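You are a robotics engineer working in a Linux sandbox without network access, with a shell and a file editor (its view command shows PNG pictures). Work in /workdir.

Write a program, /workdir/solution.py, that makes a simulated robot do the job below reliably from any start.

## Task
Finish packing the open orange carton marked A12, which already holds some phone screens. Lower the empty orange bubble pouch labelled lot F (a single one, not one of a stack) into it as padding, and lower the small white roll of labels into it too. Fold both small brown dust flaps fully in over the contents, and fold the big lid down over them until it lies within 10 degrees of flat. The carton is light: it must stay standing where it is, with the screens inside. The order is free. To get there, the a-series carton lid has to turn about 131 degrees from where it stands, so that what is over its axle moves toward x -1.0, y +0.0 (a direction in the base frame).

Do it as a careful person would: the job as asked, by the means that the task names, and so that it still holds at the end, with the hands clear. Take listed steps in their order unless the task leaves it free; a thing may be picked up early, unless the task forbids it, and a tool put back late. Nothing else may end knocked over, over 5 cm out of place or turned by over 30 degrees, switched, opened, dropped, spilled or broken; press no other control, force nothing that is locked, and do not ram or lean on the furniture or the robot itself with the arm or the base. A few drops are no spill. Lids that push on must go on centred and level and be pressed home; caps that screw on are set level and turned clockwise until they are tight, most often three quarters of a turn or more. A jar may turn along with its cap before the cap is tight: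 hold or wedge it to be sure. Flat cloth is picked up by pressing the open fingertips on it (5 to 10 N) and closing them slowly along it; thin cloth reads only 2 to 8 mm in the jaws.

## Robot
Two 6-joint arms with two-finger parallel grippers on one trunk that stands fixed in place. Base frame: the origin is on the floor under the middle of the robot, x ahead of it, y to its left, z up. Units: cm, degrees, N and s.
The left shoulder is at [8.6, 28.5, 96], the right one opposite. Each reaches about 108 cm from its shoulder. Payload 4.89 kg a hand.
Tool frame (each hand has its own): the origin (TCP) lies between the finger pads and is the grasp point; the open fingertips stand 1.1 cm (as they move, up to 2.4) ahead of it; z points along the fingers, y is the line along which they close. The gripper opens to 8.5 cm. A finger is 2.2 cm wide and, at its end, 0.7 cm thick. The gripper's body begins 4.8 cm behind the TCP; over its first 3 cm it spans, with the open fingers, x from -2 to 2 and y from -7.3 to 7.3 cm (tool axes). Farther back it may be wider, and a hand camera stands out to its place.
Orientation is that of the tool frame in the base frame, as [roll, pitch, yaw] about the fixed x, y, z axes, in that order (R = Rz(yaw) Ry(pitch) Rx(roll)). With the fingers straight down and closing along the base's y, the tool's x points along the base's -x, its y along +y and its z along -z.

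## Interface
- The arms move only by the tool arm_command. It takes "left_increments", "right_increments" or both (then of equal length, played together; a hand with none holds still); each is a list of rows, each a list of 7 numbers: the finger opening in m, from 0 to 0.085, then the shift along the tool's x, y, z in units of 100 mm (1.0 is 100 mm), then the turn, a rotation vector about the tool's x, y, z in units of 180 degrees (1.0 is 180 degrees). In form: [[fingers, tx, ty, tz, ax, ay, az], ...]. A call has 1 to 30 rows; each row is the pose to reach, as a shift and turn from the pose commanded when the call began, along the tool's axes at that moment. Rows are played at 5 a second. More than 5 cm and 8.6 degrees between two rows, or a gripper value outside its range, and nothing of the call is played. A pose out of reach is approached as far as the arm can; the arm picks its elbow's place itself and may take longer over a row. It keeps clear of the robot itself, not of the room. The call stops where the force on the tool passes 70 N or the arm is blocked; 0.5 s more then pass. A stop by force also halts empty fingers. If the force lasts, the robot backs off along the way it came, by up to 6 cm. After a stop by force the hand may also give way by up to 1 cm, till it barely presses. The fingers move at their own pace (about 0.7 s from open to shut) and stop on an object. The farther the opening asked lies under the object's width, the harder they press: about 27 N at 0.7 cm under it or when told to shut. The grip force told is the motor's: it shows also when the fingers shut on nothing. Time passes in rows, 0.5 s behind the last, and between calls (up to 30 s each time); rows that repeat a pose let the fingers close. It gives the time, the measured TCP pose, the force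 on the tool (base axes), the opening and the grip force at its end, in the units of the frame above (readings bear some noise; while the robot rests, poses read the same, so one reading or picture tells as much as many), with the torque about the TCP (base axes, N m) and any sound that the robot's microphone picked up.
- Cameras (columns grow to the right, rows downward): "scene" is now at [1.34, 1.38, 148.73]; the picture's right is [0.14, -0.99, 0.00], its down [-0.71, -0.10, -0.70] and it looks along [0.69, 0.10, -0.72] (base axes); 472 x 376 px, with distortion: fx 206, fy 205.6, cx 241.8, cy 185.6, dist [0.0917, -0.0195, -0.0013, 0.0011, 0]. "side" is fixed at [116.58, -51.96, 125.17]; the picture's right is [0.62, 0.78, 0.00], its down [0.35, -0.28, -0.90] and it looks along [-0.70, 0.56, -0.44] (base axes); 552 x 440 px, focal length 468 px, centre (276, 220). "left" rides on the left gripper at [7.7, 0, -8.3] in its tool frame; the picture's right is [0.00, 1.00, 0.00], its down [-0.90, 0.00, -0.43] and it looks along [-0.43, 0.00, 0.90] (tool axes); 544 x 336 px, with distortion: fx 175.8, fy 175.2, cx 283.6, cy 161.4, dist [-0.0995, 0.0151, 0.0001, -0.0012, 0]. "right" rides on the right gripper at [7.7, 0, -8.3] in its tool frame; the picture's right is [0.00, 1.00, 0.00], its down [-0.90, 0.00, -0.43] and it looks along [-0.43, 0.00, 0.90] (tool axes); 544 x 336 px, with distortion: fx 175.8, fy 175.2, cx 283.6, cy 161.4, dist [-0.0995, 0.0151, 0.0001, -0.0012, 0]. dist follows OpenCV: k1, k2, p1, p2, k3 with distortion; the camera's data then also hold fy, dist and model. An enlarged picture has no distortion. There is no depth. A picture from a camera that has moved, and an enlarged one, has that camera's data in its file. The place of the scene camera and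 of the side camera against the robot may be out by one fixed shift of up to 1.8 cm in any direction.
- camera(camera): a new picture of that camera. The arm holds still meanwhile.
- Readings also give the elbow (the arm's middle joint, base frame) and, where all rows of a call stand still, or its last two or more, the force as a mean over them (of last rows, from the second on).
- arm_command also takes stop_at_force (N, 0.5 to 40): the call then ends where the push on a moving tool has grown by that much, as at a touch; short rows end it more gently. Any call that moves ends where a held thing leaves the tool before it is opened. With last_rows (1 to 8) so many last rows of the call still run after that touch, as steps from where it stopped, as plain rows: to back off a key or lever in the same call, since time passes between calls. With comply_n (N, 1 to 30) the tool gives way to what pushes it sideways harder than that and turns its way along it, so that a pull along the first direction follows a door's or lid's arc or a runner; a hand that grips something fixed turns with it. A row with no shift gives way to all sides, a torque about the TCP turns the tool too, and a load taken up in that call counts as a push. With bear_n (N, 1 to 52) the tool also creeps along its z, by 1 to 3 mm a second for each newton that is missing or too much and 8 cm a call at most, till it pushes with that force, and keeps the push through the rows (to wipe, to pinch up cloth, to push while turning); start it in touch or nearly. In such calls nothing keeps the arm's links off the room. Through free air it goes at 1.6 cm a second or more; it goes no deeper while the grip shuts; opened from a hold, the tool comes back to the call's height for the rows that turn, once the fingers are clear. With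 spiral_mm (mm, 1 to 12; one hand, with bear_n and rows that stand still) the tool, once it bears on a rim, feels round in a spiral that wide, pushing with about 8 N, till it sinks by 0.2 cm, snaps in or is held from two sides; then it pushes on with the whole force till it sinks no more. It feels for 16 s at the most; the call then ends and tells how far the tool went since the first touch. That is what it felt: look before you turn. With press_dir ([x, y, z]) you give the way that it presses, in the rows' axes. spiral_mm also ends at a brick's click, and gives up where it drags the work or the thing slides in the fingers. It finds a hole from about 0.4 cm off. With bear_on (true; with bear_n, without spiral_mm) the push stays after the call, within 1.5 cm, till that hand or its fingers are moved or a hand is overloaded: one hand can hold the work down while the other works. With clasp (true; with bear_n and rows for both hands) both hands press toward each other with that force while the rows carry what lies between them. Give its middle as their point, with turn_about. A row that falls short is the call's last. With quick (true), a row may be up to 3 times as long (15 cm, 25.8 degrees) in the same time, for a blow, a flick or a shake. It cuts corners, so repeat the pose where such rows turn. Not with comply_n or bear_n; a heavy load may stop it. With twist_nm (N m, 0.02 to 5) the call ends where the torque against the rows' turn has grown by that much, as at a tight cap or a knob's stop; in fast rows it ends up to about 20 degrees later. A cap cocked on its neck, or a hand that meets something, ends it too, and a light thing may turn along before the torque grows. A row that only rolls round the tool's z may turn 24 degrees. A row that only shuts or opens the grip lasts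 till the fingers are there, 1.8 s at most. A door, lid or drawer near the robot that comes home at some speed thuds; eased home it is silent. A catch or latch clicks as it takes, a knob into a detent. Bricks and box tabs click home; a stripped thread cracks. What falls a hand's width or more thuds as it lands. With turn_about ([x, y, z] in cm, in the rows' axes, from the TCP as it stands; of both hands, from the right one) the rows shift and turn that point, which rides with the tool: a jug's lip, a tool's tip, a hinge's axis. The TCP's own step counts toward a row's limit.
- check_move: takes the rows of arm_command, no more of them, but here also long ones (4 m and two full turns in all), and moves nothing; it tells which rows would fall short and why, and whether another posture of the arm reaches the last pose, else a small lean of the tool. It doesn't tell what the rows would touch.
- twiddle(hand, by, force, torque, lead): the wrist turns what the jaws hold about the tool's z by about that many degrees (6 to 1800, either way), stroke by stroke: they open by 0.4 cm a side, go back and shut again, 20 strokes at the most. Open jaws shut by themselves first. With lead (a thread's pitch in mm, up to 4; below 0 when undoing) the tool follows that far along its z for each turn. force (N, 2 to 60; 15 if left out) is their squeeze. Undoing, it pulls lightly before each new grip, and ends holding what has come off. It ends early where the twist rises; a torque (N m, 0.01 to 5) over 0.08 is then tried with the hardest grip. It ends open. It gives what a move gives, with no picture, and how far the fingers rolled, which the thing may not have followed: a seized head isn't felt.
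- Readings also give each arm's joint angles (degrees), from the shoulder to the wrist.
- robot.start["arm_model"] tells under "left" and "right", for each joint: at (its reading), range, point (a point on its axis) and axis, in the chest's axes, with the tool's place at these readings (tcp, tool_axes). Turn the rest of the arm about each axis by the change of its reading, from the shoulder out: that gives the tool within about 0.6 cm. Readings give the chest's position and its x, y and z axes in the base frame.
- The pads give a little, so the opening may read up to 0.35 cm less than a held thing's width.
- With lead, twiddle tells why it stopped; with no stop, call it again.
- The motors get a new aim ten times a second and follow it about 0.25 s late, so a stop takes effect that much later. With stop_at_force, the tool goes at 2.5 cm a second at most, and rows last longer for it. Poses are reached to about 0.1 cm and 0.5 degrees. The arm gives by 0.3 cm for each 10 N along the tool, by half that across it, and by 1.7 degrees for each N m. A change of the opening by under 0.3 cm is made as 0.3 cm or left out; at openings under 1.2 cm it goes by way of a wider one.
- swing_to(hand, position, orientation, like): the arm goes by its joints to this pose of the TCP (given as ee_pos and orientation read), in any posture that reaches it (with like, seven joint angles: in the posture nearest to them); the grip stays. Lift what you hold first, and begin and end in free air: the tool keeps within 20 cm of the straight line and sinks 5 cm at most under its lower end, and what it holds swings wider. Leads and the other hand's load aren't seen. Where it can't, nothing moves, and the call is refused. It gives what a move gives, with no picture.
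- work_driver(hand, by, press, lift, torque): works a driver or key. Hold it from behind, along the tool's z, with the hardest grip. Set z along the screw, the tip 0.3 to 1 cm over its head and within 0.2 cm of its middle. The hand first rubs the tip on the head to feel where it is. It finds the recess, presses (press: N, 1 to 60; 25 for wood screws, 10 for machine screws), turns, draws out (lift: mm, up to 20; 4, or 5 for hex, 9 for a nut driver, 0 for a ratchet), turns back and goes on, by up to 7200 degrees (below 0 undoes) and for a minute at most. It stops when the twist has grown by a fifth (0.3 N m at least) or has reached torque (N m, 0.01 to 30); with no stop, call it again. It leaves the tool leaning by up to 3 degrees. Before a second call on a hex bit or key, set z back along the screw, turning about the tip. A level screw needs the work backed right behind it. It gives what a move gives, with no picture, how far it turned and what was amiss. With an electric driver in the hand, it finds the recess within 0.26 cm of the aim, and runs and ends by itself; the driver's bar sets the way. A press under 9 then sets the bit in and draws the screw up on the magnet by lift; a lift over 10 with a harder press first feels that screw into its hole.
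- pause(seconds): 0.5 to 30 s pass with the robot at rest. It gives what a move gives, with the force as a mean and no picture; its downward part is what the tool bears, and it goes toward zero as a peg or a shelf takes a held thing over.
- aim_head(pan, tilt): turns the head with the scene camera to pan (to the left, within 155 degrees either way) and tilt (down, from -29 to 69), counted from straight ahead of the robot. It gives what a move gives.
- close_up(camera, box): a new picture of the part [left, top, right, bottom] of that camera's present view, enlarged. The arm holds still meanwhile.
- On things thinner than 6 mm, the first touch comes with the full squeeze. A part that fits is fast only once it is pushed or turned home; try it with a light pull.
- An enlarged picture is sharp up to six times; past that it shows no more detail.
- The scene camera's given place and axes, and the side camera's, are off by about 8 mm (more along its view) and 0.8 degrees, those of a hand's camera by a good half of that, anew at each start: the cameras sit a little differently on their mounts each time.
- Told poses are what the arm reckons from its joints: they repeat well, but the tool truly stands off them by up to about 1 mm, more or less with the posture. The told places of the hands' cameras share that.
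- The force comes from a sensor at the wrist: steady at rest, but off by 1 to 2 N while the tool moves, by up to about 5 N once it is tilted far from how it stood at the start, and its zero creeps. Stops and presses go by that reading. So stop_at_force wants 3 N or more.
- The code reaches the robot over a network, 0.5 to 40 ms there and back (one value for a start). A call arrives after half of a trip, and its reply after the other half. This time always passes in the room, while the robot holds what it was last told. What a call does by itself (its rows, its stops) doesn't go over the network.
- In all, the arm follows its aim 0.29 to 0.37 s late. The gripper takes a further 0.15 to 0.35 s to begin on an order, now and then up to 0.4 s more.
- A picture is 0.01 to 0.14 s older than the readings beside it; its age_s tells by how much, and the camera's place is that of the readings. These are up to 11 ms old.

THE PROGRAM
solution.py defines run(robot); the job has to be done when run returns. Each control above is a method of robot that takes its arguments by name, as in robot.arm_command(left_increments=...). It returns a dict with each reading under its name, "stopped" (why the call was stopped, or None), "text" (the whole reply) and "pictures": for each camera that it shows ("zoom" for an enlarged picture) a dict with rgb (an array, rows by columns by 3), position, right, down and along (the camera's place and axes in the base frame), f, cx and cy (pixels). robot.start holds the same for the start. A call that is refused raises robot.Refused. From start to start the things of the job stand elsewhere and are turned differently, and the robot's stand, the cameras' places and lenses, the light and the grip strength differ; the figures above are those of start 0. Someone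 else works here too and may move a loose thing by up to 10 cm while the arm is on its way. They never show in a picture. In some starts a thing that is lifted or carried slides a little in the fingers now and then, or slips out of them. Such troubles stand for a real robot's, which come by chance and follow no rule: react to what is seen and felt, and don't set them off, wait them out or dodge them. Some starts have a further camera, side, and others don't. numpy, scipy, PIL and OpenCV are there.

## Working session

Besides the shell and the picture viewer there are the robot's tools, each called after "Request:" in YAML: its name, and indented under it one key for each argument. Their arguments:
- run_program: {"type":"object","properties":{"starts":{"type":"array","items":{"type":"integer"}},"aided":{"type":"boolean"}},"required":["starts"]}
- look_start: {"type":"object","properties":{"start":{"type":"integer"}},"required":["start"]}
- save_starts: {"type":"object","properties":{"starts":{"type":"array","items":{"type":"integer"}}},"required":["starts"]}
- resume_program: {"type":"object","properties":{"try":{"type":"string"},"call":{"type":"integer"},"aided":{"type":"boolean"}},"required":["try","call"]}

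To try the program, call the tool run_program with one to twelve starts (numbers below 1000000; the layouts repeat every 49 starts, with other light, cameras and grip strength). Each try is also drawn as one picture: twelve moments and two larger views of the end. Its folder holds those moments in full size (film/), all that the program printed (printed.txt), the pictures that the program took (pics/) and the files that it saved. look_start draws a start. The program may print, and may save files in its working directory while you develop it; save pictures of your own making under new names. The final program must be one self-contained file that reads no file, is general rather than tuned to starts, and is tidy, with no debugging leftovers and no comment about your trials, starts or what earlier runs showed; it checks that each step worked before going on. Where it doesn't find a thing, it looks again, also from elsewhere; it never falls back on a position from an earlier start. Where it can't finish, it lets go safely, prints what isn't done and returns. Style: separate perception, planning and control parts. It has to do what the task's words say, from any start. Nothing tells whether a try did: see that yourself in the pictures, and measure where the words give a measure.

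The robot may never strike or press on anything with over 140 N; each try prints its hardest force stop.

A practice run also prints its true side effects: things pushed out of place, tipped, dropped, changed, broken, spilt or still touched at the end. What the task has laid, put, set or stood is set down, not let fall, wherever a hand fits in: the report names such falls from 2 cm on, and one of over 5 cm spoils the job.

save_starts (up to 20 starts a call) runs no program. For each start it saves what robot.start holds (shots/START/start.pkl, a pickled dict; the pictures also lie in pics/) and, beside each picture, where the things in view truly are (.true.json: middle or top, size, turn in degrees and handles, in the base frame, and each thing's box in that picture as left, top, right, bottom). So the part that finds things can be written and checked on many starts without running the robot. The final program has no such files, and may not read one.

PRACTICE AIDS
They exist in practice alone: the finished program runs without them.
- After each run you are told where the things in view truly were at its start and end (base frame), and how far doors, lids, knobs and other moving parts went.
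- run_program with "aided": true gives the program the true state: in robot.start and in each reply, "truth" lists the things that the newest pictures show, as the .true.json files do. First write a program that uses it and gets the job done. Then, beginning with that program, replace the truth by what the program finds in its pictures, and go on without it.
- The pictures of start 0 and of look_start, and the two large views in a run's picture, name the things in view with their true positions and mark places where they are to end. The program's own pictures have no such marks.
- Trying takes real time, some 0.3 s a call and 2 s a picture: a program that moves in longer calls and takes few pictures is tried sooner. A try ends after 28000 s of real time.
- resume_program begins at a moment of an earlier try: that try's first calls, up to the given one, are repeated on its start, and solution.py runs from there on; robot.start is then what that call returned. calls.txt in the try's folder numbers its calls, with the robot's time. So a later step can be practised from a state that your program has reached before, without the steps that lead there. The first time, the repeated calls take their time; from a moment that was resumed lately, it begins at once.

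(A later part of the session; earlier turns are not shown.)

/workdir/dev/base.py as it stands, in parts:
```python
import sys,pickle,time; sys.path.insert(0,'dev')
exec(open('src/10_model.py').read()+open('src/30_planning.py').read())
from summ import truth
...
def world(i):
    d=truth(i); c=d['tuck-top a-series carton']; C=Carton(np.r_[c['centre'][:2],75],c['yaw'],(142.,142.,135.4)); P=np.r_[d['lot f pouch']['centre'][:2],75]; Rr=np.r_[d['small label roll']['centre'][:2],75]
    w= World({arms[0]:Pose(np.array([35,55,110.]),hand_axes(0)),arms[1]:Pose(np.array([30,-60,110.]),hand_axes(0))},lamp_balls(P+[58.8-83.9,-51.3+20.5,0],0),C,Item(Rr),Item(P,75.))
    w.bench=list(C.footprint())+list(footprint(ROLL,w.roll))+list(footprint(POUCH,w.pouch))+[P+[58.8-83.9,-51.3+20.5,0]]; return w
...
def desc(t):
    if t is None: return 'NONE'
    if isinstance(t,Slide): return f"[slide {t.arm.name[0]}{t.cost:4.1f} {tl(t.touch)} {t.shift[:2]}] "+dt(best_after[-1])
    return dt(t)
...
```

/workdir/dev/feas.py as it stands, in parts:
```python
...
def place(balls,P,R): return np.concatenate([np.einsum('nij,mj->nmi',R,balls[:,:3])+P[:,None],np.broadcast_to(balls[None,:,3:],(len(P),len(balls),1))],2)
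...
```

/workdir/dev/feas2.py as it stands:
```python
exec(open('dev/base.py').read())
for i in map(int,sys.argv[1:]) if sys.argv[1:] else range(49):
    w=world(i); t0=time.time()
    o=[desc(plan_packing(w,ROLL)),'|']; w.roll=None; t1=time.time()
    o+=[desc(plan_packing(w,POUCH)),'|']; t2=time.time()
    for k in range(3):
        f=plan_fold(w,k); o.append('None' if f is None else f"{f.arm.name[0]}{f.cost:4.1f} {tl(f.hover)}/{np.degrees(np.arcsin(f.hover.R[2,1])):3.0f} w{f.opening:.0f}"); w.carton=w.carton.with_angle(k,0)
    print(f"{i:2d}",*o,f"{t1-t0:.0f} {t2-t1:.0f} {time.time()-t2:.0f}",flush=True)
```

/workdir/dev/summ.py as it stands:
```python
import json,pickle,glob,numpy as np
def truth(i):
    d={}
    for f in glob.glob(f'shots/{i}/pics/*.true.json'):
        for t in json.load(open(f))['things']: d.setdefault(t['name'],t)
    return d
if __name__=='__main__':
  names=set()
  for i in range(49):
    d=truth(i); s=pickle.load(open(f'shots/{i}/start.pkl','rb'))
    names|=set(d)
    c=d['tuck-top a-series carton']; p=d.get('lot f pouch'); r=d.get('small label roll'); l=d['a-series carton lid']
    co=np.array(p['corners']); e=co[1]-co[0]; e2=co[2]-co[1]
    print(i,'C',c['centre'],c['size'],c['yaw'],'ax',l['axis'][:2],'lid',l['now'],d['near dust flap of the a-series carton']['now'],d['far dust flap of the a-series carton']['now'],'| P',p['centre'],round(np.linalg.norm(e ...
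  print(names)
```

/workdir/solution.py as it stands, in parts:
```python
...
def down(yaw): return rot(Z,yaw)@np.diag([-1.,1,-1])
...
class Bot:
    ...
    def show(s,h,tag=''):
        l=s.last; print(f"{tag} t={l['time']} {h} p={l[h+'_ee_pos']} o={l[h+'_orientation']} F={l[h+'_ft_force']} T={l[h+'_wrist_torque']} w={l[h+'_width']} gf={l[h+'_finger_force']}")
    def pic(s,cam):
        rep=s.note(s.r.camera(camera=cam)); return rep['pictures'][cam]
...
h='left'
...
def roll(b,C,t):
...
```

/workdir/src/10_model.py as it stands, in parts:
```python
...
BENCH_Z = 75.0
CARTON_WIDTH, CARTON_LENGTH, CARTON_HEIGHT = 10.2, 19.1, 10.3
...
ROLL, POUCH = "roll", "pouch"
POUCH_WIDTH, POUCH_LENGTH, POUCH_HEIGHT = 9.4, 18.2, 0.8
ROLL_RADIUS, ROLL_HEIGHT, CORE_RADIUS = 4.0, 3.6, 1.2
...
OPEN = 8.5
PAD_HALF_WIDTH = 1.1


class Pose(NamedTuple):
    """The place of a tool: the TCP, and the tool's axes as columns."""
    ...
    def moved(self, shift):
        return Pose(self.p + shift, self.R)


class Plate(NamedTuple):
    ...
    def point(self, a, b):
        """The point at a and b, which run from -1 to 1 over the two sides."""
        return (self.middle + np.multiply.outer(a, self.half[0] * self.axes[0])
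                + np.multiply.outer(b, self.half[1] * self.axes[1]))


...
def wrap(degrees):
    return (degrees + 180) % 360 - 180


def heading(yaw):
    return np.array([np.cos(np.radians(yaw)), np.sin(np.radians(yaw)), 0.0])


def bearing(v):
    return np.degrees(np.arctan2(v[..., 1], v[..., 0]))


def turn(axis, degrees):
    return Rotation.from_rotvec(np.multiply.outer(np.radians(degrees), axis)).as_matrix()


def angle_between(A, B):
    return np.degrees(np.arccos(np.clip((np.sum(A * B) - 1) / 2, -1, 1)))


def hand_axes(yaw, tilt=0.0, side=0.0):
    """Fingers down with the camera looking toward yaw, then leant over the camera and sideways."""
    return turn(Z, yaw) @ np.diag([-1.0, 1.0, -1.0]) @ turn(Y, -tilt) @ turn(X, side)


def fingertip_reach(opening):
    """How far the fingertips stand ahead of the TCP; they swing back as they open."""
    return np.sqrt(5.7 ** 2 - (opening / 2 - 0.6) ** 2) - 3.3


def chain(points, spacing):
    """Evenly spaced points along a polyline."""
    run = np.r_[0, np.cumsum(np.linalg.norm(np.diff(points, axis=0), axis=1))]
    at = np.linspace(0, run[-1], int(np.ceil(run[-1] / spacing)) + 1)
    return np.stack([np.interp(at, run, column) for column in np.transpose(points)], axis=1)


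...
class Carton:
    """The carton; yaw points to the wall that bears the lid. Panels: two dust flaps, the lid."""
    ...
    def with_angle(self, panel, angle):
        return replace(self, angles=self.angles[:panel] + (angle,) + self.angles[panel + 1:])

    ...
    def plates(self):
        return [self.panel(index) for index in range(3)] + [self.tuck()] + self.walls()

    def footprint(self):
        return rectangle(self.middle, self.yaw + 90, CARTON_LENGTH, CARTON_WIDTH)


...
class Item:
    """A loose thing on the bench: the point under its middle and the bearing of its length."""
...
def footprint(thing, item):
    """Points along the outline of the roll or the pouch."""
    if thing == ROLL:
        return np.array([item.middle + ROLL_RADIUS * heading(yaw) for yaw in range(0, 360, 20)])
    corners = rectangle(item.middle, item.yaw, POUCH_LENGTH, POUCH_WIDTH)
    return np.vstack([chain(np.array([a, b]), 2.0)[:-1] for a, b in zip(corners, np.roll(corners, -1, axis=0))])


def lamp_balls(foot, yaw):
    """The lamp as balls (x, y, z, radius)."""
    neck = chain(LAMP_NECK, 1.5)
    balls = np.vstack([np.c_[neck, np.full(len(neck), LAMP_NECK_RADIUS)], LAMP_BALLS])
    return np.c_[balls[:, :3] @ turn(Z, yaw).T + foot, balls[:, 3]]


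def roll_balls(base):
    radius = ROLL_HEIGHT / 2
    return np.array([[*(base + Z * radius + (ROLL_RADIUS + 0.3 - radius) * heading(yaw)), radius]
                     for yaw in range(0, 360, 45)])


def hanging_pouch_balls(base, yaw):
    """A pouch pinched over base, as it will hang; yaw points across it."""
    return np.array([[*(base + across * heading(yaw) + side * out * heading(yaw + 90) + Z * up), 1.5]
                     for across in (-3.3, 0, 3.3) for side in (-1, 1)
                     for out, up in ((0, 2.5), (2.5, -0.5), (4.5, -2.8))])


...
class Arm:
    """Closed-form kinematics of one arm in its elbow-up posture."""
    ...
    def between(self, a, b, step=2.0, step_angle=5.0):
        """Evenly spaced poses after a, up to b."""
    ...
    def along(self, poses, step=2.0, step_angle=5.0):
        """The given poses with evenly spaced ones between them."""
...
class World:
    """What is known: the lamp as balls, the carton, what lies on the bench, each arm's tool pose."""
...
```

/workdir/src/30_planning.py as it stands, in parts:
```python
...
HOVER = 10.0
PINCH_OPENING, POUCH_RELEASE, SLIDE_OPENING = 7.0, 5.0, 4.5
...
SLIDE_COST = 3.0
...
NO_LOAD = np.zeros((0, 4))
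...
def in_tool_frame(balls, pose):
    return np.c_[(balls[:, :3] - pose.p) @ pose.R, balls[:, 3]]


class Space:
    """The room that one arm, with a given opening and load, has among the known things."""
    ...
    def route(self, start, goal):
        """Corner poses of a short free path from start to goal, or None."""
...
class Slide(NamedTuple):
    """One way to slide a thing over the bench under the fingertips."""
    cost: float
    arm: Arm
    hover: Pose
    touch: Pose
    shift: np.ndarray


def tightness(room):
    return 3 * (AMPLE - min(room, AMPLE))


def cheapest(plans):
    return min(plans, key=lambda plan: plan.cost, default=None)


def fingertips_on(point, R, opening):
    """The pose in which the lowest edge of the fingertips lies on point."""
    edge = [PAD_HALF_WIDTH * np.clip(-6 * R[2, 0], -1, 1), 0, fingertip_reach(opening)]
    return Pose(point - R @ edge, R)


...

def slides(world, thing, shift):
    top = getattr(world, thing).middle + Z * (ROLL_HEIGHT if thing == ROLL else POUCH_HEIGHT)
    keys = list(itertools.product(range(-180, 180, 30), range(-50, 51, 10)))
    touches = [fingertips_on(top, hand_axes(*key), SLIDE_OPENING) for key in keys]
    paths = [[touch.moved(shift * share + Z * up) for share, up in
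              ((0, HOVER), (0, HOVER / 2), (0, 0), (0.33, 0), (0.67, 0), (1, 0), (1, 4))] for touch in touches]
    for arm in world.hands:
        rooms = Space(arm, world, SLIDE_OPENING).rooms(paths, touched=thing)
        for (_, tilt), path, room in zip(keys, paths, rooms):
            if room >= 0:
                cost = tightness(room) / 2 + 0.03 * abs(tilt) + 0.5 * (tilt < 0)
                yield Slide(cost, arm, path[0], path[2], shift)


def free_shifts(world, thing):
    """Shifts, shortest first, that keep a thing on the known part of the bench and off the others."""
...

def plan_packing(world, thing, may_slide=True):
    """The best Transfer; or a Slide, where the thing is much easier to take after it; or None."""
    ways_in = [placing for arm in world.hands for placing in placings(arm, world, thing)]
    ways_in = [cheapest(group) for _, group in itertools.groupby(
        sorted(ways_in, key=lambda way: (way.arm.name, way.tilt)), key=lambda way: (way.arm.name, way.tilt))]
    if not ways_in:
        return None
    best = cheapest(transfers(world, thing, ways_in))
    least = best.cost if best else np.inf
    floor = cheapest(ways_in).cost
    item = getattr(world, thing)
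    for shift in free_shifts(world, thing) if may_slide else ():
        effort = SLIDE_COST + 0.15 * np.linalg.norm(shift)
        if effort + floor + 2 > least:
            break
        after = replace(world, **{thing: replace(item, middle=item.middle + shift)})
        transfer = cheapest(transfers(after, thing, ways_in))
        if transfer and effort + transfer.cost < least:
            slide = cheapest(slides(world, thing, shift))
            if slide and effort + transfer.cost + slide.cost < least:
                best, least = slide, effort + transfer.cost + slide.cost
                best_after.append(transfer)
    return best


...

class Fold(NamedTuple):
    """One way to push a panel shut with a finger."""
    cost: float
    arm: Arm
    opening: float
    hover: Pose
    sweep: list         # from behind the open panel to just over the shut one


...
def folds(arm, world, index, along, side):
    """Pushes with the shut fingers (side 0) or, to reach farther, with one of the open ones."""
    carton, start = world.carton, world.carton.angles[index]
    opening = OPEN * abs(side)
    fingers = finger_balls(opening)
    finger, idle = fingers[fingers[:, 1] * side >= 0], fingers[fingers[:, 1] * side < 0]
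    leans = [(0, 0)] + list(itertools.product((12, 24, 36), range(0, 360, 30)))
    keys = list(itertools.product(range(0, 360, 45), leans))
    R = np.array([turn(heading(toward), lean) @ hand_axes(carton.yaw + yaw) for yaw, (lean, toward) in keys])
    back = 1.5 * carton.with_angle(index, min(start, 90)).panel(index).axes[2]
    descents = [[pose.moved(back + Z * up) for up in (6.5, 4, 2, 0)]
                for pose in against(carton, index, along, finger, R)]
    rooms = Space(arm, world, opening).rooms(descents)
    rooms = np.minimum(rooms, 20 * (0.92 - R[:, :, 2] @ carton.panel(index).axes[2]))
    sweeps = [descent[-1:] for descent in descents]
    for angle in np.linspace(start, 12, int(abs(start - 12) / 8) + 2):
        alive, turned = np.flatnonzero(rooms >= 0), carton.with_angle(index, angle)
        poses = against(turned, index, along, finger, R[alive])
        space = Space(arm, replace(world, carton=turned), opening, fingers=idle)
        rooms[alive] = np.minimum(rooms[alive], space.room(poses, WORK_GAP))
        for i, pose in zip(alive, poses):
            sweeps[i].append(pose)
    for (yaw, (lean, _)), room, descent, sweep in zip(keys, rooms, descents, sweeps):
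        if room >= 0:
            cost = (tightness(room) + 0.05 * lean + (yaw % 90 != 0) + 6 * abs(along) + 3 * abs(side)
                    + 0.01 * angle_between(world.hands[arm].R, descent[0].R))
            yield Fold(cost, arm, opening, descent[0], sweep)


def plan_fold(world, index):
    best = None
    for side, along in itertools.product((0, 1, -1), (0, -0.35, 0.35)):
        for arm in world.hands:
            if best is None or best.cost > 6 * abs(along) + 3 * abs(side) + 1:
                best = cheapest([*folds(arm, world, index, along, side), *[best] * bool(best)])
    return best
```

View /workdir/v/a.png

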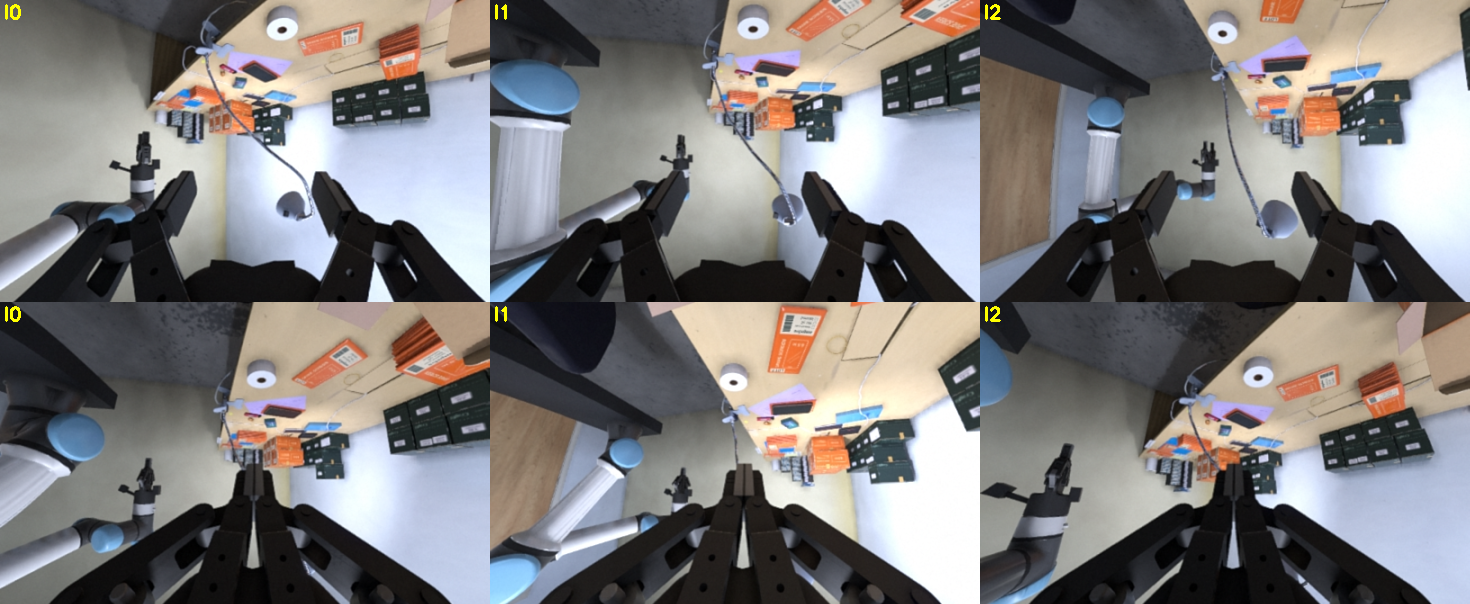

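```bash
cd /workdir && python3 - <<'E'
s=open('src/30_planning.py').read()
s=s.replace("20 * (0.92 - R","20 * (0.97 - R")
s=s.replace('''    touch: Pose
    shift: np.ndarray
''','''    touch: Pose
    way: list           # the shifts of the way's corners and of its end
''')
a=s.index('def slides('); b=s.index('def plan_packing')
s=s[:a]+'''def slides(world, thing, way):
    top = getattr(world, thing).middle + Z * (ROLL_HEIGHT if thing == ROLL else POUCH_HEIGHT)
    keys = list(itertools.product(range(-180, 180, 30), range(-50, 51, 10)))
    touches = [fingertips_on(top, hand_axes(*key), SLIDE_OPENING) for key in keys]
    shifts = [Z * HOVER, Z * HOVER / 2, *chain(np.array([0 * Z, *way]), 4.0), way[-1] + Z * 5]
    paths = [[touch.moved(shift) for shift in shifts] for touch in touches]
    for arm in world.hands:
        rooms = Space(arm, world, SLIDE_OPENING).rooms(paths, touched=thing)
        for (_, tilt), path, room in zip(keys, paths, rooms):
            if room >= 0:
                cost = tightness(room) / 2 + 0.03 * abs(tilt) + 0.5 * (tilt < 0)
                yield Slide(cost, arm, path[0], path[2], way)


def free_ways(world, thing):
    """Ways, nearest end first, that keep a thing on the known part of the bench and off the others."""
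    outline = footprint(thing, getattr(world, thing))
    hull = cv2.convexHull(np.float32([point[:2] for point in world.bench]))
    others = [world.carton.footprint()] + [footprint(name, getattr(world, name))
                                           for name in (ROLL, POUCH) if name != thing and getattr(world, name)]

    def depths(polygon, shift):
        return [cv2.pointPolygonTest(polygon, point[:2].tolist(), True) for point in outline + shift]

    def gap(shift):
        return min(-max(depths(np.float32(other[:, :2]), shift)) for other in others)

    least = min(1.5, gap(0) - 0.2)
    grid = np.arange(-21.0, 22.0, 3.0)
    for end in sorted((X * x + Y * y for x in grid for y in grid if 0 < np.hypot(x, y) < 22), key=np.linalg.norm):
        if min(depths(hull, end)) > -1.5 and gap(end) > 1.5:
            ways = [way for way in ([end], [end * Y, end], [end * X, end])
                    if all(gap(shift) > least for shift in chain(np.array([0 * Z, *way]), 2.0))]
            yield from ways[:1]


'''+s[b:]
s=s.replace('''    for shift in free_shifts(world, thing) if may_slide else ():
        effort = SLIDE_COST + 0.15 * np.linalg.norm(shift)
''','''    for way in free_ways(world, thing) if may_slide else ():
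        effort = SLIDE_COST + 0.15 * np.linalg.norm(way[-1])
''').replace("middle=item.middle + shift)})","middle=item.middle + way[-1])})").replace("slides(world, thing, shift))","slides(world, thing, way))")
s=s.replace('''class Fold(NamedTuple):''','''class Look(NamedTuple):
    cost: float
    arm: Arm
    pose: Pose


def camera_pose(position, yaw, slant):
    """The tool pose that puts its camera at position and sees, clear of the fingers, a sight line
    that runs toward yaw and slant degrees off straight down."""
    R = hand_axes(yaw, slant - 13)
    return Pose(position - R @ CAMERA_AT, R)


def looks(world, now, target, distance, slant, yaw=None):
    """Poses that show target; now holds the arms' present poses."""
    keys = list(itertools.product(range(-180, 180, 30), (slant - 12, slant, slant + 12), (1, 1.25)))
    poses = []
    for toward, lean, scale in keys:
        sight = np.sin(np.radians(lean)) * heading(toward) - np.cos(np.radians(lean)) * Z
        poses.append(camera_pose(target - scale * distance * sight, toward, lean))
    for arm in world.hands:
        for (toward, lean, scale), pose, room in zip(keys, poses, Space(arm, world, OPEN).room(poses)):
            if room >= 0:
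                cost = (tightness(room) + 0.15 * abs(lean - slant) + 6 * (scale - 1)
                        + 0.04 * np.linalg.norm(pose.p - now[arm].p) + 0.01 * angle_between(pose.R, now[arm].R))
                yield Look(cost + (0 if yaw is None else 0.04 * abs(wrap(toward - yaw))), arm, pose)


class Fold(NamedTuple):''')
open('src/30_planning.py','w').write(s)
m=open('src/10_model.py').read()
m=m.replace("PAD_HALF_WIDTH = 1.1\n","PAD_HALF_WIDTH = 1.1\nCAMERA_AT = np.array([7.7, 0.0, -8.3])\n")
open('src/10_model.py','w').write(m)
b=open('dev/base.py').read().replace("{t.shift[:2]}","{[tuple(x[:2].astype(int).tolist()) for x in t.way]}")
open('dev/base.py','w').write(b)
E
cat > src/20_perception.py <<'E'


# ======================================================================================
# Perception
# ======================================================================================


class View:
    """A picture with its camera's data; shift corrects the camera's place."""

    def __init__(self, picture, shift=0.0):
        self.rgb = picture["rgb"]
        self.position = np.array(picture["position"]) + shift
        self.axes = np.array([picture["right"], picture["down"], picture["along"]])
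        self.focal = np.array([picture["f"], picture.get("fy", picture["f"])])
        self.centre = np.array([picture["cx"], picture["cy"]])
        self.dist = np.array(picture.get("dist", np.zeros(5)))
        self.size = np.array(self.rgb.shape[1::-1])

    def project(self, points):
        """Pixel columns and rows; what lies behind or far beside the camera falls outside."""
        local = (points - self.position) @ self.axes.T
        flat = local[..., :2] / np.maximum(local[..., 2:], 1e-3)
        flat = flat / np.maximum(1, np.linalg.norm(flat, axis=-1, keepdims=True) / 6)
        x, y = flat[..., 0], flat[..., 1]
        k1, k2, p1, p2, k3 = self.dist
        r = x * x + y * y
        radial = 1 + r * (k1 + r * (k2 + r * k3))
        bent = np.stack([x * radial + 2 * p1 * x * y + p2 * (r + 2 * x * x),
                         y * radial + 2 * p2 * x * y + p1 * (r + 2 * y * y)], axis=-1)
        return self.centre + self.focal * bent

    def box_around(self, points):
        pixels = self.project(points)
        low, high = np.clip([pixels.min(axis=0), pixels.max(axis=0)], 0, self.size).astype(int)
        return [*low.tolist(), *high.tolist()] if np.all(high - low > 16) else None
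E
cat > src/40_control.py <<'E'


# ======================================================================================
# Control
# ======================================================================================


class Setback(Exception):
    """A step did not go as planned."""


class Hand:
    """One arm with its gripper and its camera."""

    def __init__(self, robot, name):
        self.robot, self.name = robot, name
        self.arm = Arm(name, robot.start)
        self.opening = OPEN
        self.load = NO_LOAD
        self.camera_error = np.zeros(3)
        self.note(robot.start)

    def note(self, reply):
        R = Rotation.from_euler("xyz", reply[f"{self.name}_orientation"], degrees=True).as_matrix()
        self.pose = Pose(np.array(reply[f"{self.name}_ee_pos"]), R)
        self.width = reply[f"{self.name}_width"]
        self.force = np.array(reply[f"{self.name}_ft_force"])
        return reply

    def play(self, poses, openings=None, **options):
        """Sends one row for each pose. Returns why the robot stopped, or None."""
        openings = [self.opening] * len(poses) if openings is None else openings
        for first in range(0, len(poses), 30):
            p, R = self.pose
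            rows = [[opening / 100, *R.T @ (pose.p - p) / 10, *Rotation.from_matrix(R.T @ pose.R).as_rotvec() / np.pi]
                    for pose, opening in zip(poses[first:first + 30], openings[first:])]
            try:
                reply = self.note(self.robot.arm_command(
                    **{f"{self.name}_increments": np.array(rows).tolist()}, **options))
            except self.robot.Refused as refusal:
                raise Setback(f"the robot refused a move: {refusal}") from refusal
            self.opening = openings[first + len(rows) - 1]
            if reply["stopped"]:
                return reply["stopped"]
        return None

    def move(self, *corners, step=2.5):
        """Moves through free air, and makes sure that it has arrived."""
        stopped = self.play(self.arm.along([self.pose, *corners], step, 2.5 * step)[1:])
        if stopped or np.linalg.norm(self.pose.p - corners[-1].p) > 1.0:
            raise Setback(stopped or "the hand did not reach its pose")

    def feel(self, *corners, force=4.5, step=0.4):
        """Moves slowly and ends at a touch. Tells whether there was one."""
        stopped = self.play(self.arm.along([self.pose, *corners], step, 2.0)[1:], stop_at_force=force)
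        if stopped and "force" not in stopped:
            raise Setback(stopped)
        return bool(stopped)

    def set_fingers(self, opening, rows=1):
        openings = np.linspace(self.opening, opening, rows + 1)[1:].tolist()
        self.play([self.pose] * (rows + 1), openings + [opening])

    def bear(self, poses, force, openings=None):
        """Presses down with force all through the poses."""
        stopped = self.play(poses, openings, bear_n=force, press_dir=(-Z @ self.pose.R).tolist())
        if stopped:
            raise Setback(stopped)

    def pinch(self):
        """Gathers what lies under the fingertips; the hand draws back as they swing forward."""
        openings = np.linspace(self.opening, 0, 13)[1:]
        forward = self.pose.R[:, 2] * [1, 1, 0]
        self.bear([self.pose.moved((fingertip_reach(self.opening) - fingertip_reach(opening)) * forward)
                   for opening in openings], 7, openings.tolist())
        self.set_fingers(0)

    def view(self, around=None):
        """A new picture, enlarged around the given points."""
        reply = self.note(self.robot.camera(camera=self.name))
        view = View(reply["pictures"][self.name], self.pose.R @ self.camera_error)
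        box = None if around is None else view.box_around(around)
        if box:
            view = View(self.robot.close_up(camera=self.name, box=box)["pictures"]["zoom"],
                        self.pose.R @ self.camera_error)
        return view
E
cat > src/50_job.py <<'E'


# ======================================================================================
# The job
# ======================================================================================

ATTEMPTS = 6
PARKING = {"left": Pose(np.array([35.0, 55.0, 110.0]), hand_axes(0)),
           "right": Pose(np.array([33.0, -57.0, 110.0]), hand_axes(0))}
LAMP_VIEWS = [camera_pose(np.array(at), yaw, 72) for at, yaw in (([35, -3, 110], -47), ([38, 12, 112], -55))]
BENCH_VIEWS = [camera_pose(np.array(at), yaw, 38) for at, yaw in (
    ([45, -2, 119], -5), ([40, -16, 112], -15), ([50, 22, 116], -25))]


def box_corners(middle, half, height):
    return np.array([middle + [x, y, z] for x in (-half, half) for y in (-half, half) for z in (0, height)])


class Job:
    def __init__(self, robot):
        self.left, self.right = hands = [Hand(robot, name) for name in ("left", "right")]
        self.hands = {hand.arm: hand for hand in hands}
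        self.world = World({hand.arm: PARKING[hand.name] for hand in hands})

    # ---- getting about

    def poses(self):
        return {arm: hand.pose for arm, hand in self.hands.items()}

    def travel(self, hand, goal):
        space = Space(hand.arm, replace(self.world, hands=self.poses()), hand.opening, hand.load)
        corners = space.route(hand.pose, goal)
        if corners is None:
            raise Setback("there is no free way for the arm")
        for corner in corners:
            hand.move(corner)

    def park(self, hand):
        if np.linalg.norm(hand.pose.p - PARKING[hand.name].p) > 2:
            self.travel(hand, PARKING[hand.name])

    def bring(self, arm, goal, opening):
        """Parks the other hand and takes this one to goal."""
        hand = self.hands[arm]
        self.park(self.right if hand is self.left else self.left)
        if opening < hand.opening:
            hand.set_fingers(opening)
        self.travel(hand, goal)
        if opening > hand.opening:
            hand.set_fingers(opening)
        return hand

    def look_from_best(self, target, distance, slant, yaw=None):
        look = cheapest(looks(self.world, self.poses(), target, distance, slant, yaw))
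        if look is None:
            raise Setback("there is no pose to look from")
        return self.bring(look.arm, look.pose, OPEN)

    # ---- finding the things

    def survey(self):
        for hand in (self.right, self.left):
            hand.move(hand.pose.moved(X * min(0, 40 - hand.pose.p[0])))
        self.right.move(PARKING["right"])
        for pose in LAMP_VIEWS:
            self.left.move(pose)
            lamp = find_lamp(self.left.view())
            if lamp:
                self.world.lamp = lamp_balls(lamp.middle, lamp.yaw)
                self.world.bench.append(lamp.middle)
                break
        else:
            raise Setback("the lamp, which the arms must keep off, is not to be seen")
        self.search("carton", ROLL, POUCH)
        self.inspect_carton()

    def search(self, *things):
        """Looks over the bench, from one place after another, until all the things are found."""
        finders = {"carton": find_carton, ROLL: find_roll, POUCH: find_pouch}
        missing = list(things)
        for pose in BENCH_VIEWS:
            view = self.bring(self.left.arm, pose, OPEN).view(WORK_AREA)
            for thing in list(missing):
                found = finders[thing](view)
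                if found:
                    self.remember(thing, found)
                    missing.remove(thing)
            if not missing:
                return
        raise Setback(f"the {' and the '.join(missing)} cannot be found")

    def remember(self, thing, found):
        setattr(self.world, thing, found)
        self.world.bench += list(found.footprint() if thing == "carton" else footprint(thing, found))

    def inspect_carton(self, slant=14):
        """Measures the carton from near by, and returns the picture."""
        carton = self.world.carton
        hand = self.look_from_best(carton.middle + Z * CARTON_HEIGHT, 26, slant, carton.yaw)
        view = hand.view(np.array([plate.point(a, b) for plate in carton.plates()
                                   for a in (-1.3, 1.3) for b in (-1.3, 1.3)]))
        found = find_carton(view, carton)
        if found is None:
            raise Setback("the carton is not where it was")
        self.remember("carton", found)
        return view

    def drift(self, hand, thing):
        """Looks at a thing from where the hand hovers; returns how far and how much it has moved."""
        before = getattr(self.world, thing)
        now = (find_roll if thing == ROLL else find_pouch)(hand.view(box_corners(before.middle, 16, 0)), before)
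        if now is None:
            setattr(self.world, thing, None)
            raise Setback(f"the {thing} is not where it was")
        self.remember(thing, now)
        return now.middle - before.middle, wrap(2 * (now.yaw - before.yaw)) / 2

    # ---- packing

    def pack(self, thing):
        slides_left = 3
        for _ in range(10):
            if getattr(self.world, thing) is None:
                self.search(thing)
            plan = plan_packing(self.world, thing, may_slide=slides_left > 0)
            if plan is None:
                raise Setback(f"the {thing} is out of reach")
            if isinstance(plan, Slide):
                hand = self.bring(plan.arm, plan.hover, SLIDE_OPENING if thing == ROLL else OPEN)
            else:
                hand = self.bring(plan.grasp.arm, plan.grasp.approach[0], OPEN)
            pivot = getattr(self.world, thing).middle
            shift, twist = self.drift(hand, thing)
            if np.linalg.norm(shift) > 0.8 or abs(twist) > 4:
                continue

            def corrected(pose):
                return Pose(pivot + shift + turn(Z, twist) @ (pose.p - pivot), turn(Z, twist) @ pose.R)

            if isinstance(plan, Slide):
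                self.slide(hand, thing, corrected(plan.touch), plan.way)
                slides_left -= 1
                continue
            approach = [corrected(pose) for pose in plan.grasp.approach]
            (self.take_roll if thing == ROLL else self.take_pouch)(hand, approach)
            setattr(self.world, thing, None)
            hand.move(corrected(plan.grasp.lifted), step=1.5)
            self.lower(hand, thing, plan.placing.lowering)
            view = self.inspect_carton()
            if not is_packed(view, self.world.carton, thing):
                raise Setback(f"the {thing} is not seen in the carton")
            return
        raise Setback(f"the {thing} does not stay where it is seen")

    def touch_down(self, hand, pose, thing):
        """Lowers the fingertips onto a thing whose top they should meet at pose."""
        hand.move(pose.moved(Z * 1.5))
        if not hand.feel(pose.moved(-Z * 1.2), step=0.3):
            raise Setback(f"the fingers did not meet the {thing}")

    def slide(self, hand, thing, touch, way):
        item = getattr(self.world, thing)
        hand.set_fingers(SLIDE_OPENING)
        self.touch_down(hand, touch, thing)
        for shift in np.diff([0 * Z, *way], axis=0):
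            hand.bear(hand.arm.between(hand.pose, hand.pose.moved(shift), step=0.75), 4)
        hand.move(hand.pose.moved(Z * 5))
        setattr(self.world, thing, replace(item, middle=item.middle + way[-1]))

    def take_roll(self, hand, approach):
        hover, halfway, beside, grasp = approach
        hand.move(halfway)
        if hand.feel(beside, force=5) or hand.feel(grasp, force=5):
            hand.move(Pose(hand.pose.p + hover.p - beside.p, hover.R))
            raise Setback("the fingers met something on their way to the roll")
        hand.set_fingers(2 * ROLL_RADIUS - 0.9)
        if hand.width < 2 * ROLL_RADIUS - 0.5:
            hand.set_fingers(OPEN)
            hand.move(beside, hover)
            raise Setback("the fingers did not close across the roll's middle")
        hand.load = in_tool_frame(roll_balls(self.world.roll.middle), hand.pose)

    def take_pouch(self, hand, approach):
        hand.set_fingers(PINCH_OPENING)
        self.touch_down(hand, approach[-1], POUCH)
        hand.pinch()
        if hand.width < 0.5:
            hand.move(approach[0])
            raise Setback("the fingers gathered no fold of the pouch")
        pouch = self.world.pouch
        hand.load = in_tool_frame(hanging_pouch_balls(pouch.middle, pouch.yaw + 90), hand.pose)

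    def lower(self, hand, thing, lowering):
        above, rest = lowering[0], lowering[-1]
        self.travel(hand, above)
        if not hand.feel(rest.moved(-Z * 1.0), force=4, step=0.45):
            raise Setback(f"the {thing} did not touch down in the carton")
        if hand.pose.p[2] > rest.p[2] + 2.0:
            raise Setback(f"the {thing} caught on the carton")
        hand.set_fingers(OPEN if thing == ROLL else POUCH_RELEASE, rows=4)
        hand.load = NO_LOAD
        hand.move(above, step=1.2)

    # ---- shutting

    def shut(self, index):
        fold = plan_fold(self.world, index)
        if fold is None:
            raise Setback("it is out of reach")
        hand = self.bring(fold.arm, fold.hover, fold.opening)
        hand.move(fold.sweep[0], step=1.5)
        hand.move(*fold.sweep[1:], step=1.5)
        touched = hand.feel(hand.pose.moved(-Z * (2.8 if index == Carton.LID else 1.6)), force=4, step=0.2)
        hand.move(hand.pose.moved(Z * 6))
        self.world.carton = self.world.carton.with_angle(index, 0)
        self.inspect_carton(slant=35)
        if self.world.carton.angles[index] > 7:
            raise Setback("it did not stay down")

    def steps(self):
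        return [("finding the things", self.survey),
                ("lowering the label roll into the carton", lambda: self.pack(ROLL)),
                ("lowering the pouch into the carton", lambda: self.pack(POUCH)),
                ("folding in the first dust flap", lambda: self.shut(0)),
                ("folding in the second dust flap", lambda: self.shut(1)),
                ("folding down the lid", lambda: self.shut(Carton.LID))]

    def recover(self):
        for hand in self.hands.values():
            hand.load = NO_LOAD

    def attempt(self, name, step):
        for _ in range(ATTEMPTS):
            try:
                step()
                return True
            except Setback as setback:
                print(f"Setback in {name}: {setback}.")
                self.recover()
        return False


def run(robot):
    job = Job(robot)
    steps = job.steps()
    while steps and job.attempt(*steps[0]):
        steps.pop(0)
    print("Not done: " + "; ".join(name for name, _ in steps) + "." if steps else "The carton is packed and shut.")
E
cat >> src/20_perception.py <<'E'


WORK_AREA = np.array([[x, y, BENCH_Z] for x in (54, 102) for y in (-42, 36)])
E
cat > dev/log.py <<'E'


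# ---------------------------------------------------------------- development wrappers
import pickle, time
np.set_printoptions(precision=2, suppress=True, linewidth=170)
TRUTH={}; SAVE=True; COUNT=[0]
def tl(p):
    R=p.R; yaw=bearing(R[:,1])-90; return f"{p.p} {wrap(yaw):.0f}/{np.degrees(np.arctan2(R[:,2]@heading(yaw),-R[2,2])):.0f}/{np.degrees(np.arcsin(R[2,1])):.0f}"
class Spy:
    def __init__(s,robot): s.r=robot; s.start=robot.start; s.Refused=robot.Refused; s.n=0; s.t=0; s.pic=None; s.note(robot.start); SPY.append(s)
    def note(s,rep):
        s.t=rep.get('time',s.t)
        if rep.get('pictures'):
            s.truth={t['name']:t for t in rep.get('truth') or []}; TRUTH.update(s.truth); s.pic=list(rep['pictures'].values())[0]
        return rep
    def __getattr__(s,name):
        def f(**kw):
            s.n+=1; rep=s.note(getattr(s.r,name)(**kw))
            if rep.get('stopped') and 'as much as was asked' not in rep['stopped']: log('STOP',rep['stopped'][:150])
            if 'ound' in rep.get('text','') : log('SOUND',[l for l in rep['text'].split('\n') if 'ound' in l])
            return rep
        return f
SPY=[]
def log(*a): print(f"[{SPY[0].n} {SPY[0].t:.0f}s]",*a)
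def wrapm(cls,name,show):
    old=getattr(cls,name)
    def new(self,*a,**k):
        r=old(self,*a,**k); show(self,r,*a,**k); return r
    setattr(cls,name,new)
def wrapf(name,show):
    old=globals()[name]
    def new(*a,**k):
        r=old(*a,**k); show(r,*a,**k); return r
    globals()[name]=new
wrapm(Hand,'feel',lambda h,r,*c,**k: log(' feel',h.name,r,h.pose.p,'goal',c[-1].p,'F',h.force,'w',h.width))
wrapm(Hand,'set_fingers',lambda h,r,o,**k: log(' fingers',h.name,o,'->',h.width,h.force) if abs(h.width-o)>0.15 else None)
wrapm(Hand,'bear',lambda h,r,*a: log(' bear',h.name,h.pose.p,h.force,h.width))
def _pp(r,w,thing,**k):
    if r is None: log('plan',thing,None)
    elif isinstance(r,Slide): log('plan',thing,'slide',r.arm.name,f"{r.cost:.1f}",tl(r.touch),[x[:2] for x in r.way])
    else: log('plan',thing,r.grasp.arm.name,f"{r.cost:.1f}",tl(r.grasp.approach[-1]),'>',tl(r.placing.lowering[-1]))
wrapf('plan_packing',_pp)
wrapf('plan_fold',lambda r,w,i: log('fold',i,r and (r.arm.name,round(r.cost,1),r.opening,tl(r.hover))))
_view=Hand.view
def view(self,around=None):
    v=_view(self,around); v.truth=SPY[0].truth; v.raw=SPY[0].pic; v.hand=self; return v
Hand.view=view
def keep(tag,view,**more):
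    if SAVE:
        COUNT[0]+=1; pic=dict(view.raw); pic['rgb']=cv2.imencode('.png',np.ascontiguousarray(pic['rgb'][:,:,::-1]))[1].tobytes()
        pickle.dump(dict(pic=pic,truth=view.truth,alltruth=dict(TRUTH),hand=view.hand.name,pose=tuple(view.hand.pose),width=view.hand.width,error=view.hand.camera_error,**more),open(f'v{COUNT[0]:02d}_{tag}.pkl','wb'))
def true_carton(T):
    c=T['tuck-top a-series carton']; l=T['a-series carton lid']; ax=np.array(l['axis']); yaw=bearing(ax)-90
    C=Carton(np.r_[c['centre'][:2],75.],yaw); fl=[T.get(n+' dust flap of the a-series carton') for n in('near','far')]
    return replace(C,angles=(fl[0]['now'] if fl[0] else 142.,fl[1]['now'] if fl[1] else 142.,l['now']))
def true_pouch(T):
    p=T['lot f pouch']; co=np.array(p['corners']); return Item(np.r_[p['centre'][:2],75.],bearing(co[1]-co[2]+co[0]-co[3]))
def true_roll(T): return Item(np.r_[T['small label roll']['centre'][:2],75.])
def brief(T):
    o=[]
    for n,k in(('small label roll','R'),('lot f pouch','P'),('tuck-top a-series carton','C')):
        if n in T: t=T[n]; o.append(f"{k}{t['centre']}"+(f" tilt{t['tilt']}" if t.get('tilt') else '')+(f" top{t['top_z']}" if 'top_z' in t else '')+(f" yaw{t['yaw']}" if k=='C' else ''))
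    o.append(str([T[n]['now'] for n in('near dust flap of the a-series carton','far dust flap of the a-series carton','a-series carton lid') if n in T]))
    return ' '.join(o)
_run=run
def run(robot): _run(Spy(robot))
E
cat > dev/aided.py <<'E'
def find_lamp(view):
    keep('lamp',view); log('lamp',view.truth.get('lamp head',{}).get('centre'))
    return Item(np.r_[np.array(TRUTH['lamp head']['centre'][:2])+[58.8-80.1,-51.3+32.5],75.],0.)
def find_carton(view,guess=None):
    keep('carton' if guess else 'bench',view,guess=guess and (guess.middle,guess.yaw,guess.angles)); log('carton',brief(view.truth))
    return true_carton(TRUTH) if 'tuck-top a-series carton' in view.truth else None
def find_roll(view,guess=None):
    if guess: keep('roll',view,guess=guess.middle); log('roll',brief(view.truth))
    return true_roll(TRUTH) if 'small label roll' in view.truth else None
def find_pouch(view,guess=None):
    if guess: keep('pouch',view,guess=(guess.middle,guess.yaw)); log('pouch',brief(view.truth))
    return true_pouch(TRUTH) if 'lot f pouch' in view.truth else None
def is_packed(view,carton,thing):
    n='small label roll' if thing==ROLL else 'lot f pouch'
    if thing==POUCH: log(view.truth.get(n))
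    return n in view.truth and np.linalg.norm(np.array(view.truth[n]['centre'][:2])-carton.middle[:2])<5
E
cat > dev/build.sh <<'E'
#!/bin/bash
cd /workdir; cat src/*.py "$@" > solution.py; python3 -c "import ast;ast.parse(open('solution.py').read())"; wc -l solution.py
E
chmod +x dev/build.sh; dev/build.sh dev/log.py dev/aided.py; export OMP_NUM_THREADS=1; python3 dev/feas2.py 35 44
```

```text
1183 solution.py
35 l19.3  -40/ 20>  89/  5/-15 | [slide r 4.1  -30/ 40 [(-15, -3)]] r 1.5  165/-15>  91/-15/ -5 | r 7.0   -5/ 33/-17 w0 l 0.0    0/  0/  0 w0 l 1.4    0/  0/-24 w0 2 1 3
44 r15.4   40/ 20>-175/ 21/ 14 | NONE | l 0.0    0/  0/  0 w0 r 2.0  -89/  6/ 10 w0 l 0.0    0/  0/  0 w0 4 1 2
```

Request:
run_program:
  starts: [0]
  aided: true

```text
start 0: the program crashed; ended at 13 s after 5 calls; force stops 0; side effects: none; picture: runs/014_start0/film.png
truly, at the start (base frame, cm): lot f pouch middle [83.9, -20.5, 75.4]; tuck-top a-series carton middle [68.9, 12.8, 80.1], turned 0.0 degrees; small label roll middle [66.9, -27.1, 76.8], turned 10.0 degrees; near dust flap of the a-series carton middle [68.7, 1.5, 86.7], turned to 142.1 degrees (shut 0.0, open 150.0); far dust flap of the a-series carton middle [68.9, 24.1, 86.7], turned to 142.1 degrees (shut 0.0, open 150.0); a-series carton lid middle [77.6, 12.7, 88.9], turned to 135.4 degrees (shut 0.0, open 175.0); lamp switch middle [76.1, -32.4, 129.3], turned to 12.0 degrees (shut -12.0, open 12.0); lamp head middle [80.1, -32.5, 128.8], turned to -72.0 degrees (shut 0.0, open -72.0); a-series carton tuck flap middle [80.5, 12.7, 93.3], turned to 18.0 degrees (shut 4.0, open 90.0); protective film middle [69.0, 13.1, 76.4], its own corners [[65.4, 4.9, 76.4], [72.3, 4.9, 76.5], [72.4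, 20.6, 76.5], [65.5, 20.7, 76.4]], 100% lying open; lot f phone screen middle [68.9, 12.8, 76.3], turned -1.0 degrees
truly, at the end (base frame, cm): lot f pouch middle [83.9, -20.5, 75.4]; tuck-top a-series carton middle [68.9, 12.8, 80.1], turned 0.0 degrees; small label roll middle [66.9, -27.1, 76.8], turned 10.0 degrees; near dust flap of the a-series carton middle [68.7, 1.5, 86.7], turned to 142.1 degrees (shut 0.0, open 150.0); far dust flap of the a-series carton middle [68.9, 24.1, 86.7], turned to 142.1 degrees (shut 0.0, open 150.0); a-series carton lid middle [77.6, 12.7, 88.9], turned to 135.4 degrees (shut 0.0, open 175.0); lamp switch middle [76.1, -32.4, 129.3], turned to 12.0 degrees (shut -12.0, open 12.0)
truly, parts that move: near dust flap of the a-series carton turns from 0 (shut) to 150 (open) degrees: 142.1 at the start, 142.1 to 142.1 on the way, 142.1 at the end; far dust flap of the a-series carton turns from 0 (shut) to 150 (open) degrees: 142.1 at the start, 142.1 to 142.1 on the way, 142.1 at the end; a-series carton lid turns from 0 (shut) to 175 (open) degrees: 135.4 at the start, 135.4 to 135.4 on the way, 135.4 at the end; lamp switch turns from -12 (shut) to 12 (open) degrees: 12 at the start, 12 to 12 on the way, 12 at the end; lamp head turns from 0 (shut) to -72 (open) degrees: -72 at the start, -72 to -72 on the way, -72 at the end; a-series carton tuck flap turns from 4 (shut) to 90 (open) degrees: 18 at the start, 18 to 18 on the way, 18 at the end
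Traceback (most recent call last):
  File "solution.py", line 1167, in run
    def run(robot): _run(Spy(robot))
                    ~~~~^^^^^^^^^^^^
  File "solution.py", line 1099, in run
    while steps and job.attempt(*steps[0]):
                    ~~~~~~~~~~~^^^^^^^^^^^
  File "solution.py", line 1088, in attempt
    step()
    ~~~~^^
  File "solution.py", line 920, in survey
    lamp = find_lamp(self.left.view())
                     ~~~~~~~~~~~~~~^^
  File "solution.py", line 1147, in view
    v=_view(self,around); v.truth=SPY[0].truth; v.raw=SPY[0].pic; v.hand=self; return v
  File "solution.py", line 847, in view
    reply = self.note(self.robot.camera(camera=self.name))
  File "solution.py", line 791, in note
    R = Rotation.from_euler("xyz", reply[f"{self.name}_orientation"], degrees=True).as_matrix()
                                   ~~~~~^^^^^^^^^^^^^^^^^^^^^^^^^^^^
KeyError: 'left_orientation'
```

```bash
cd /workdir && python3 - <<'E'
s=open('src/40_control.py').read()
s=s.replace('''        reply = self.note(self.robot.camera(camera=self.name))
        view = View(reply["pictures"][self.name], self.pose.R @ self.camera_error)
''','''        view = View(self.robot.camera(camera=self.name)["pictures"][self.name], self.pose.R @ self.camera_error)
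''')
open('src/40_control.py','w').write(s)
E
dev/build.sh dev/log.py dev/aided.py
```

```text
1182 solution.py
```

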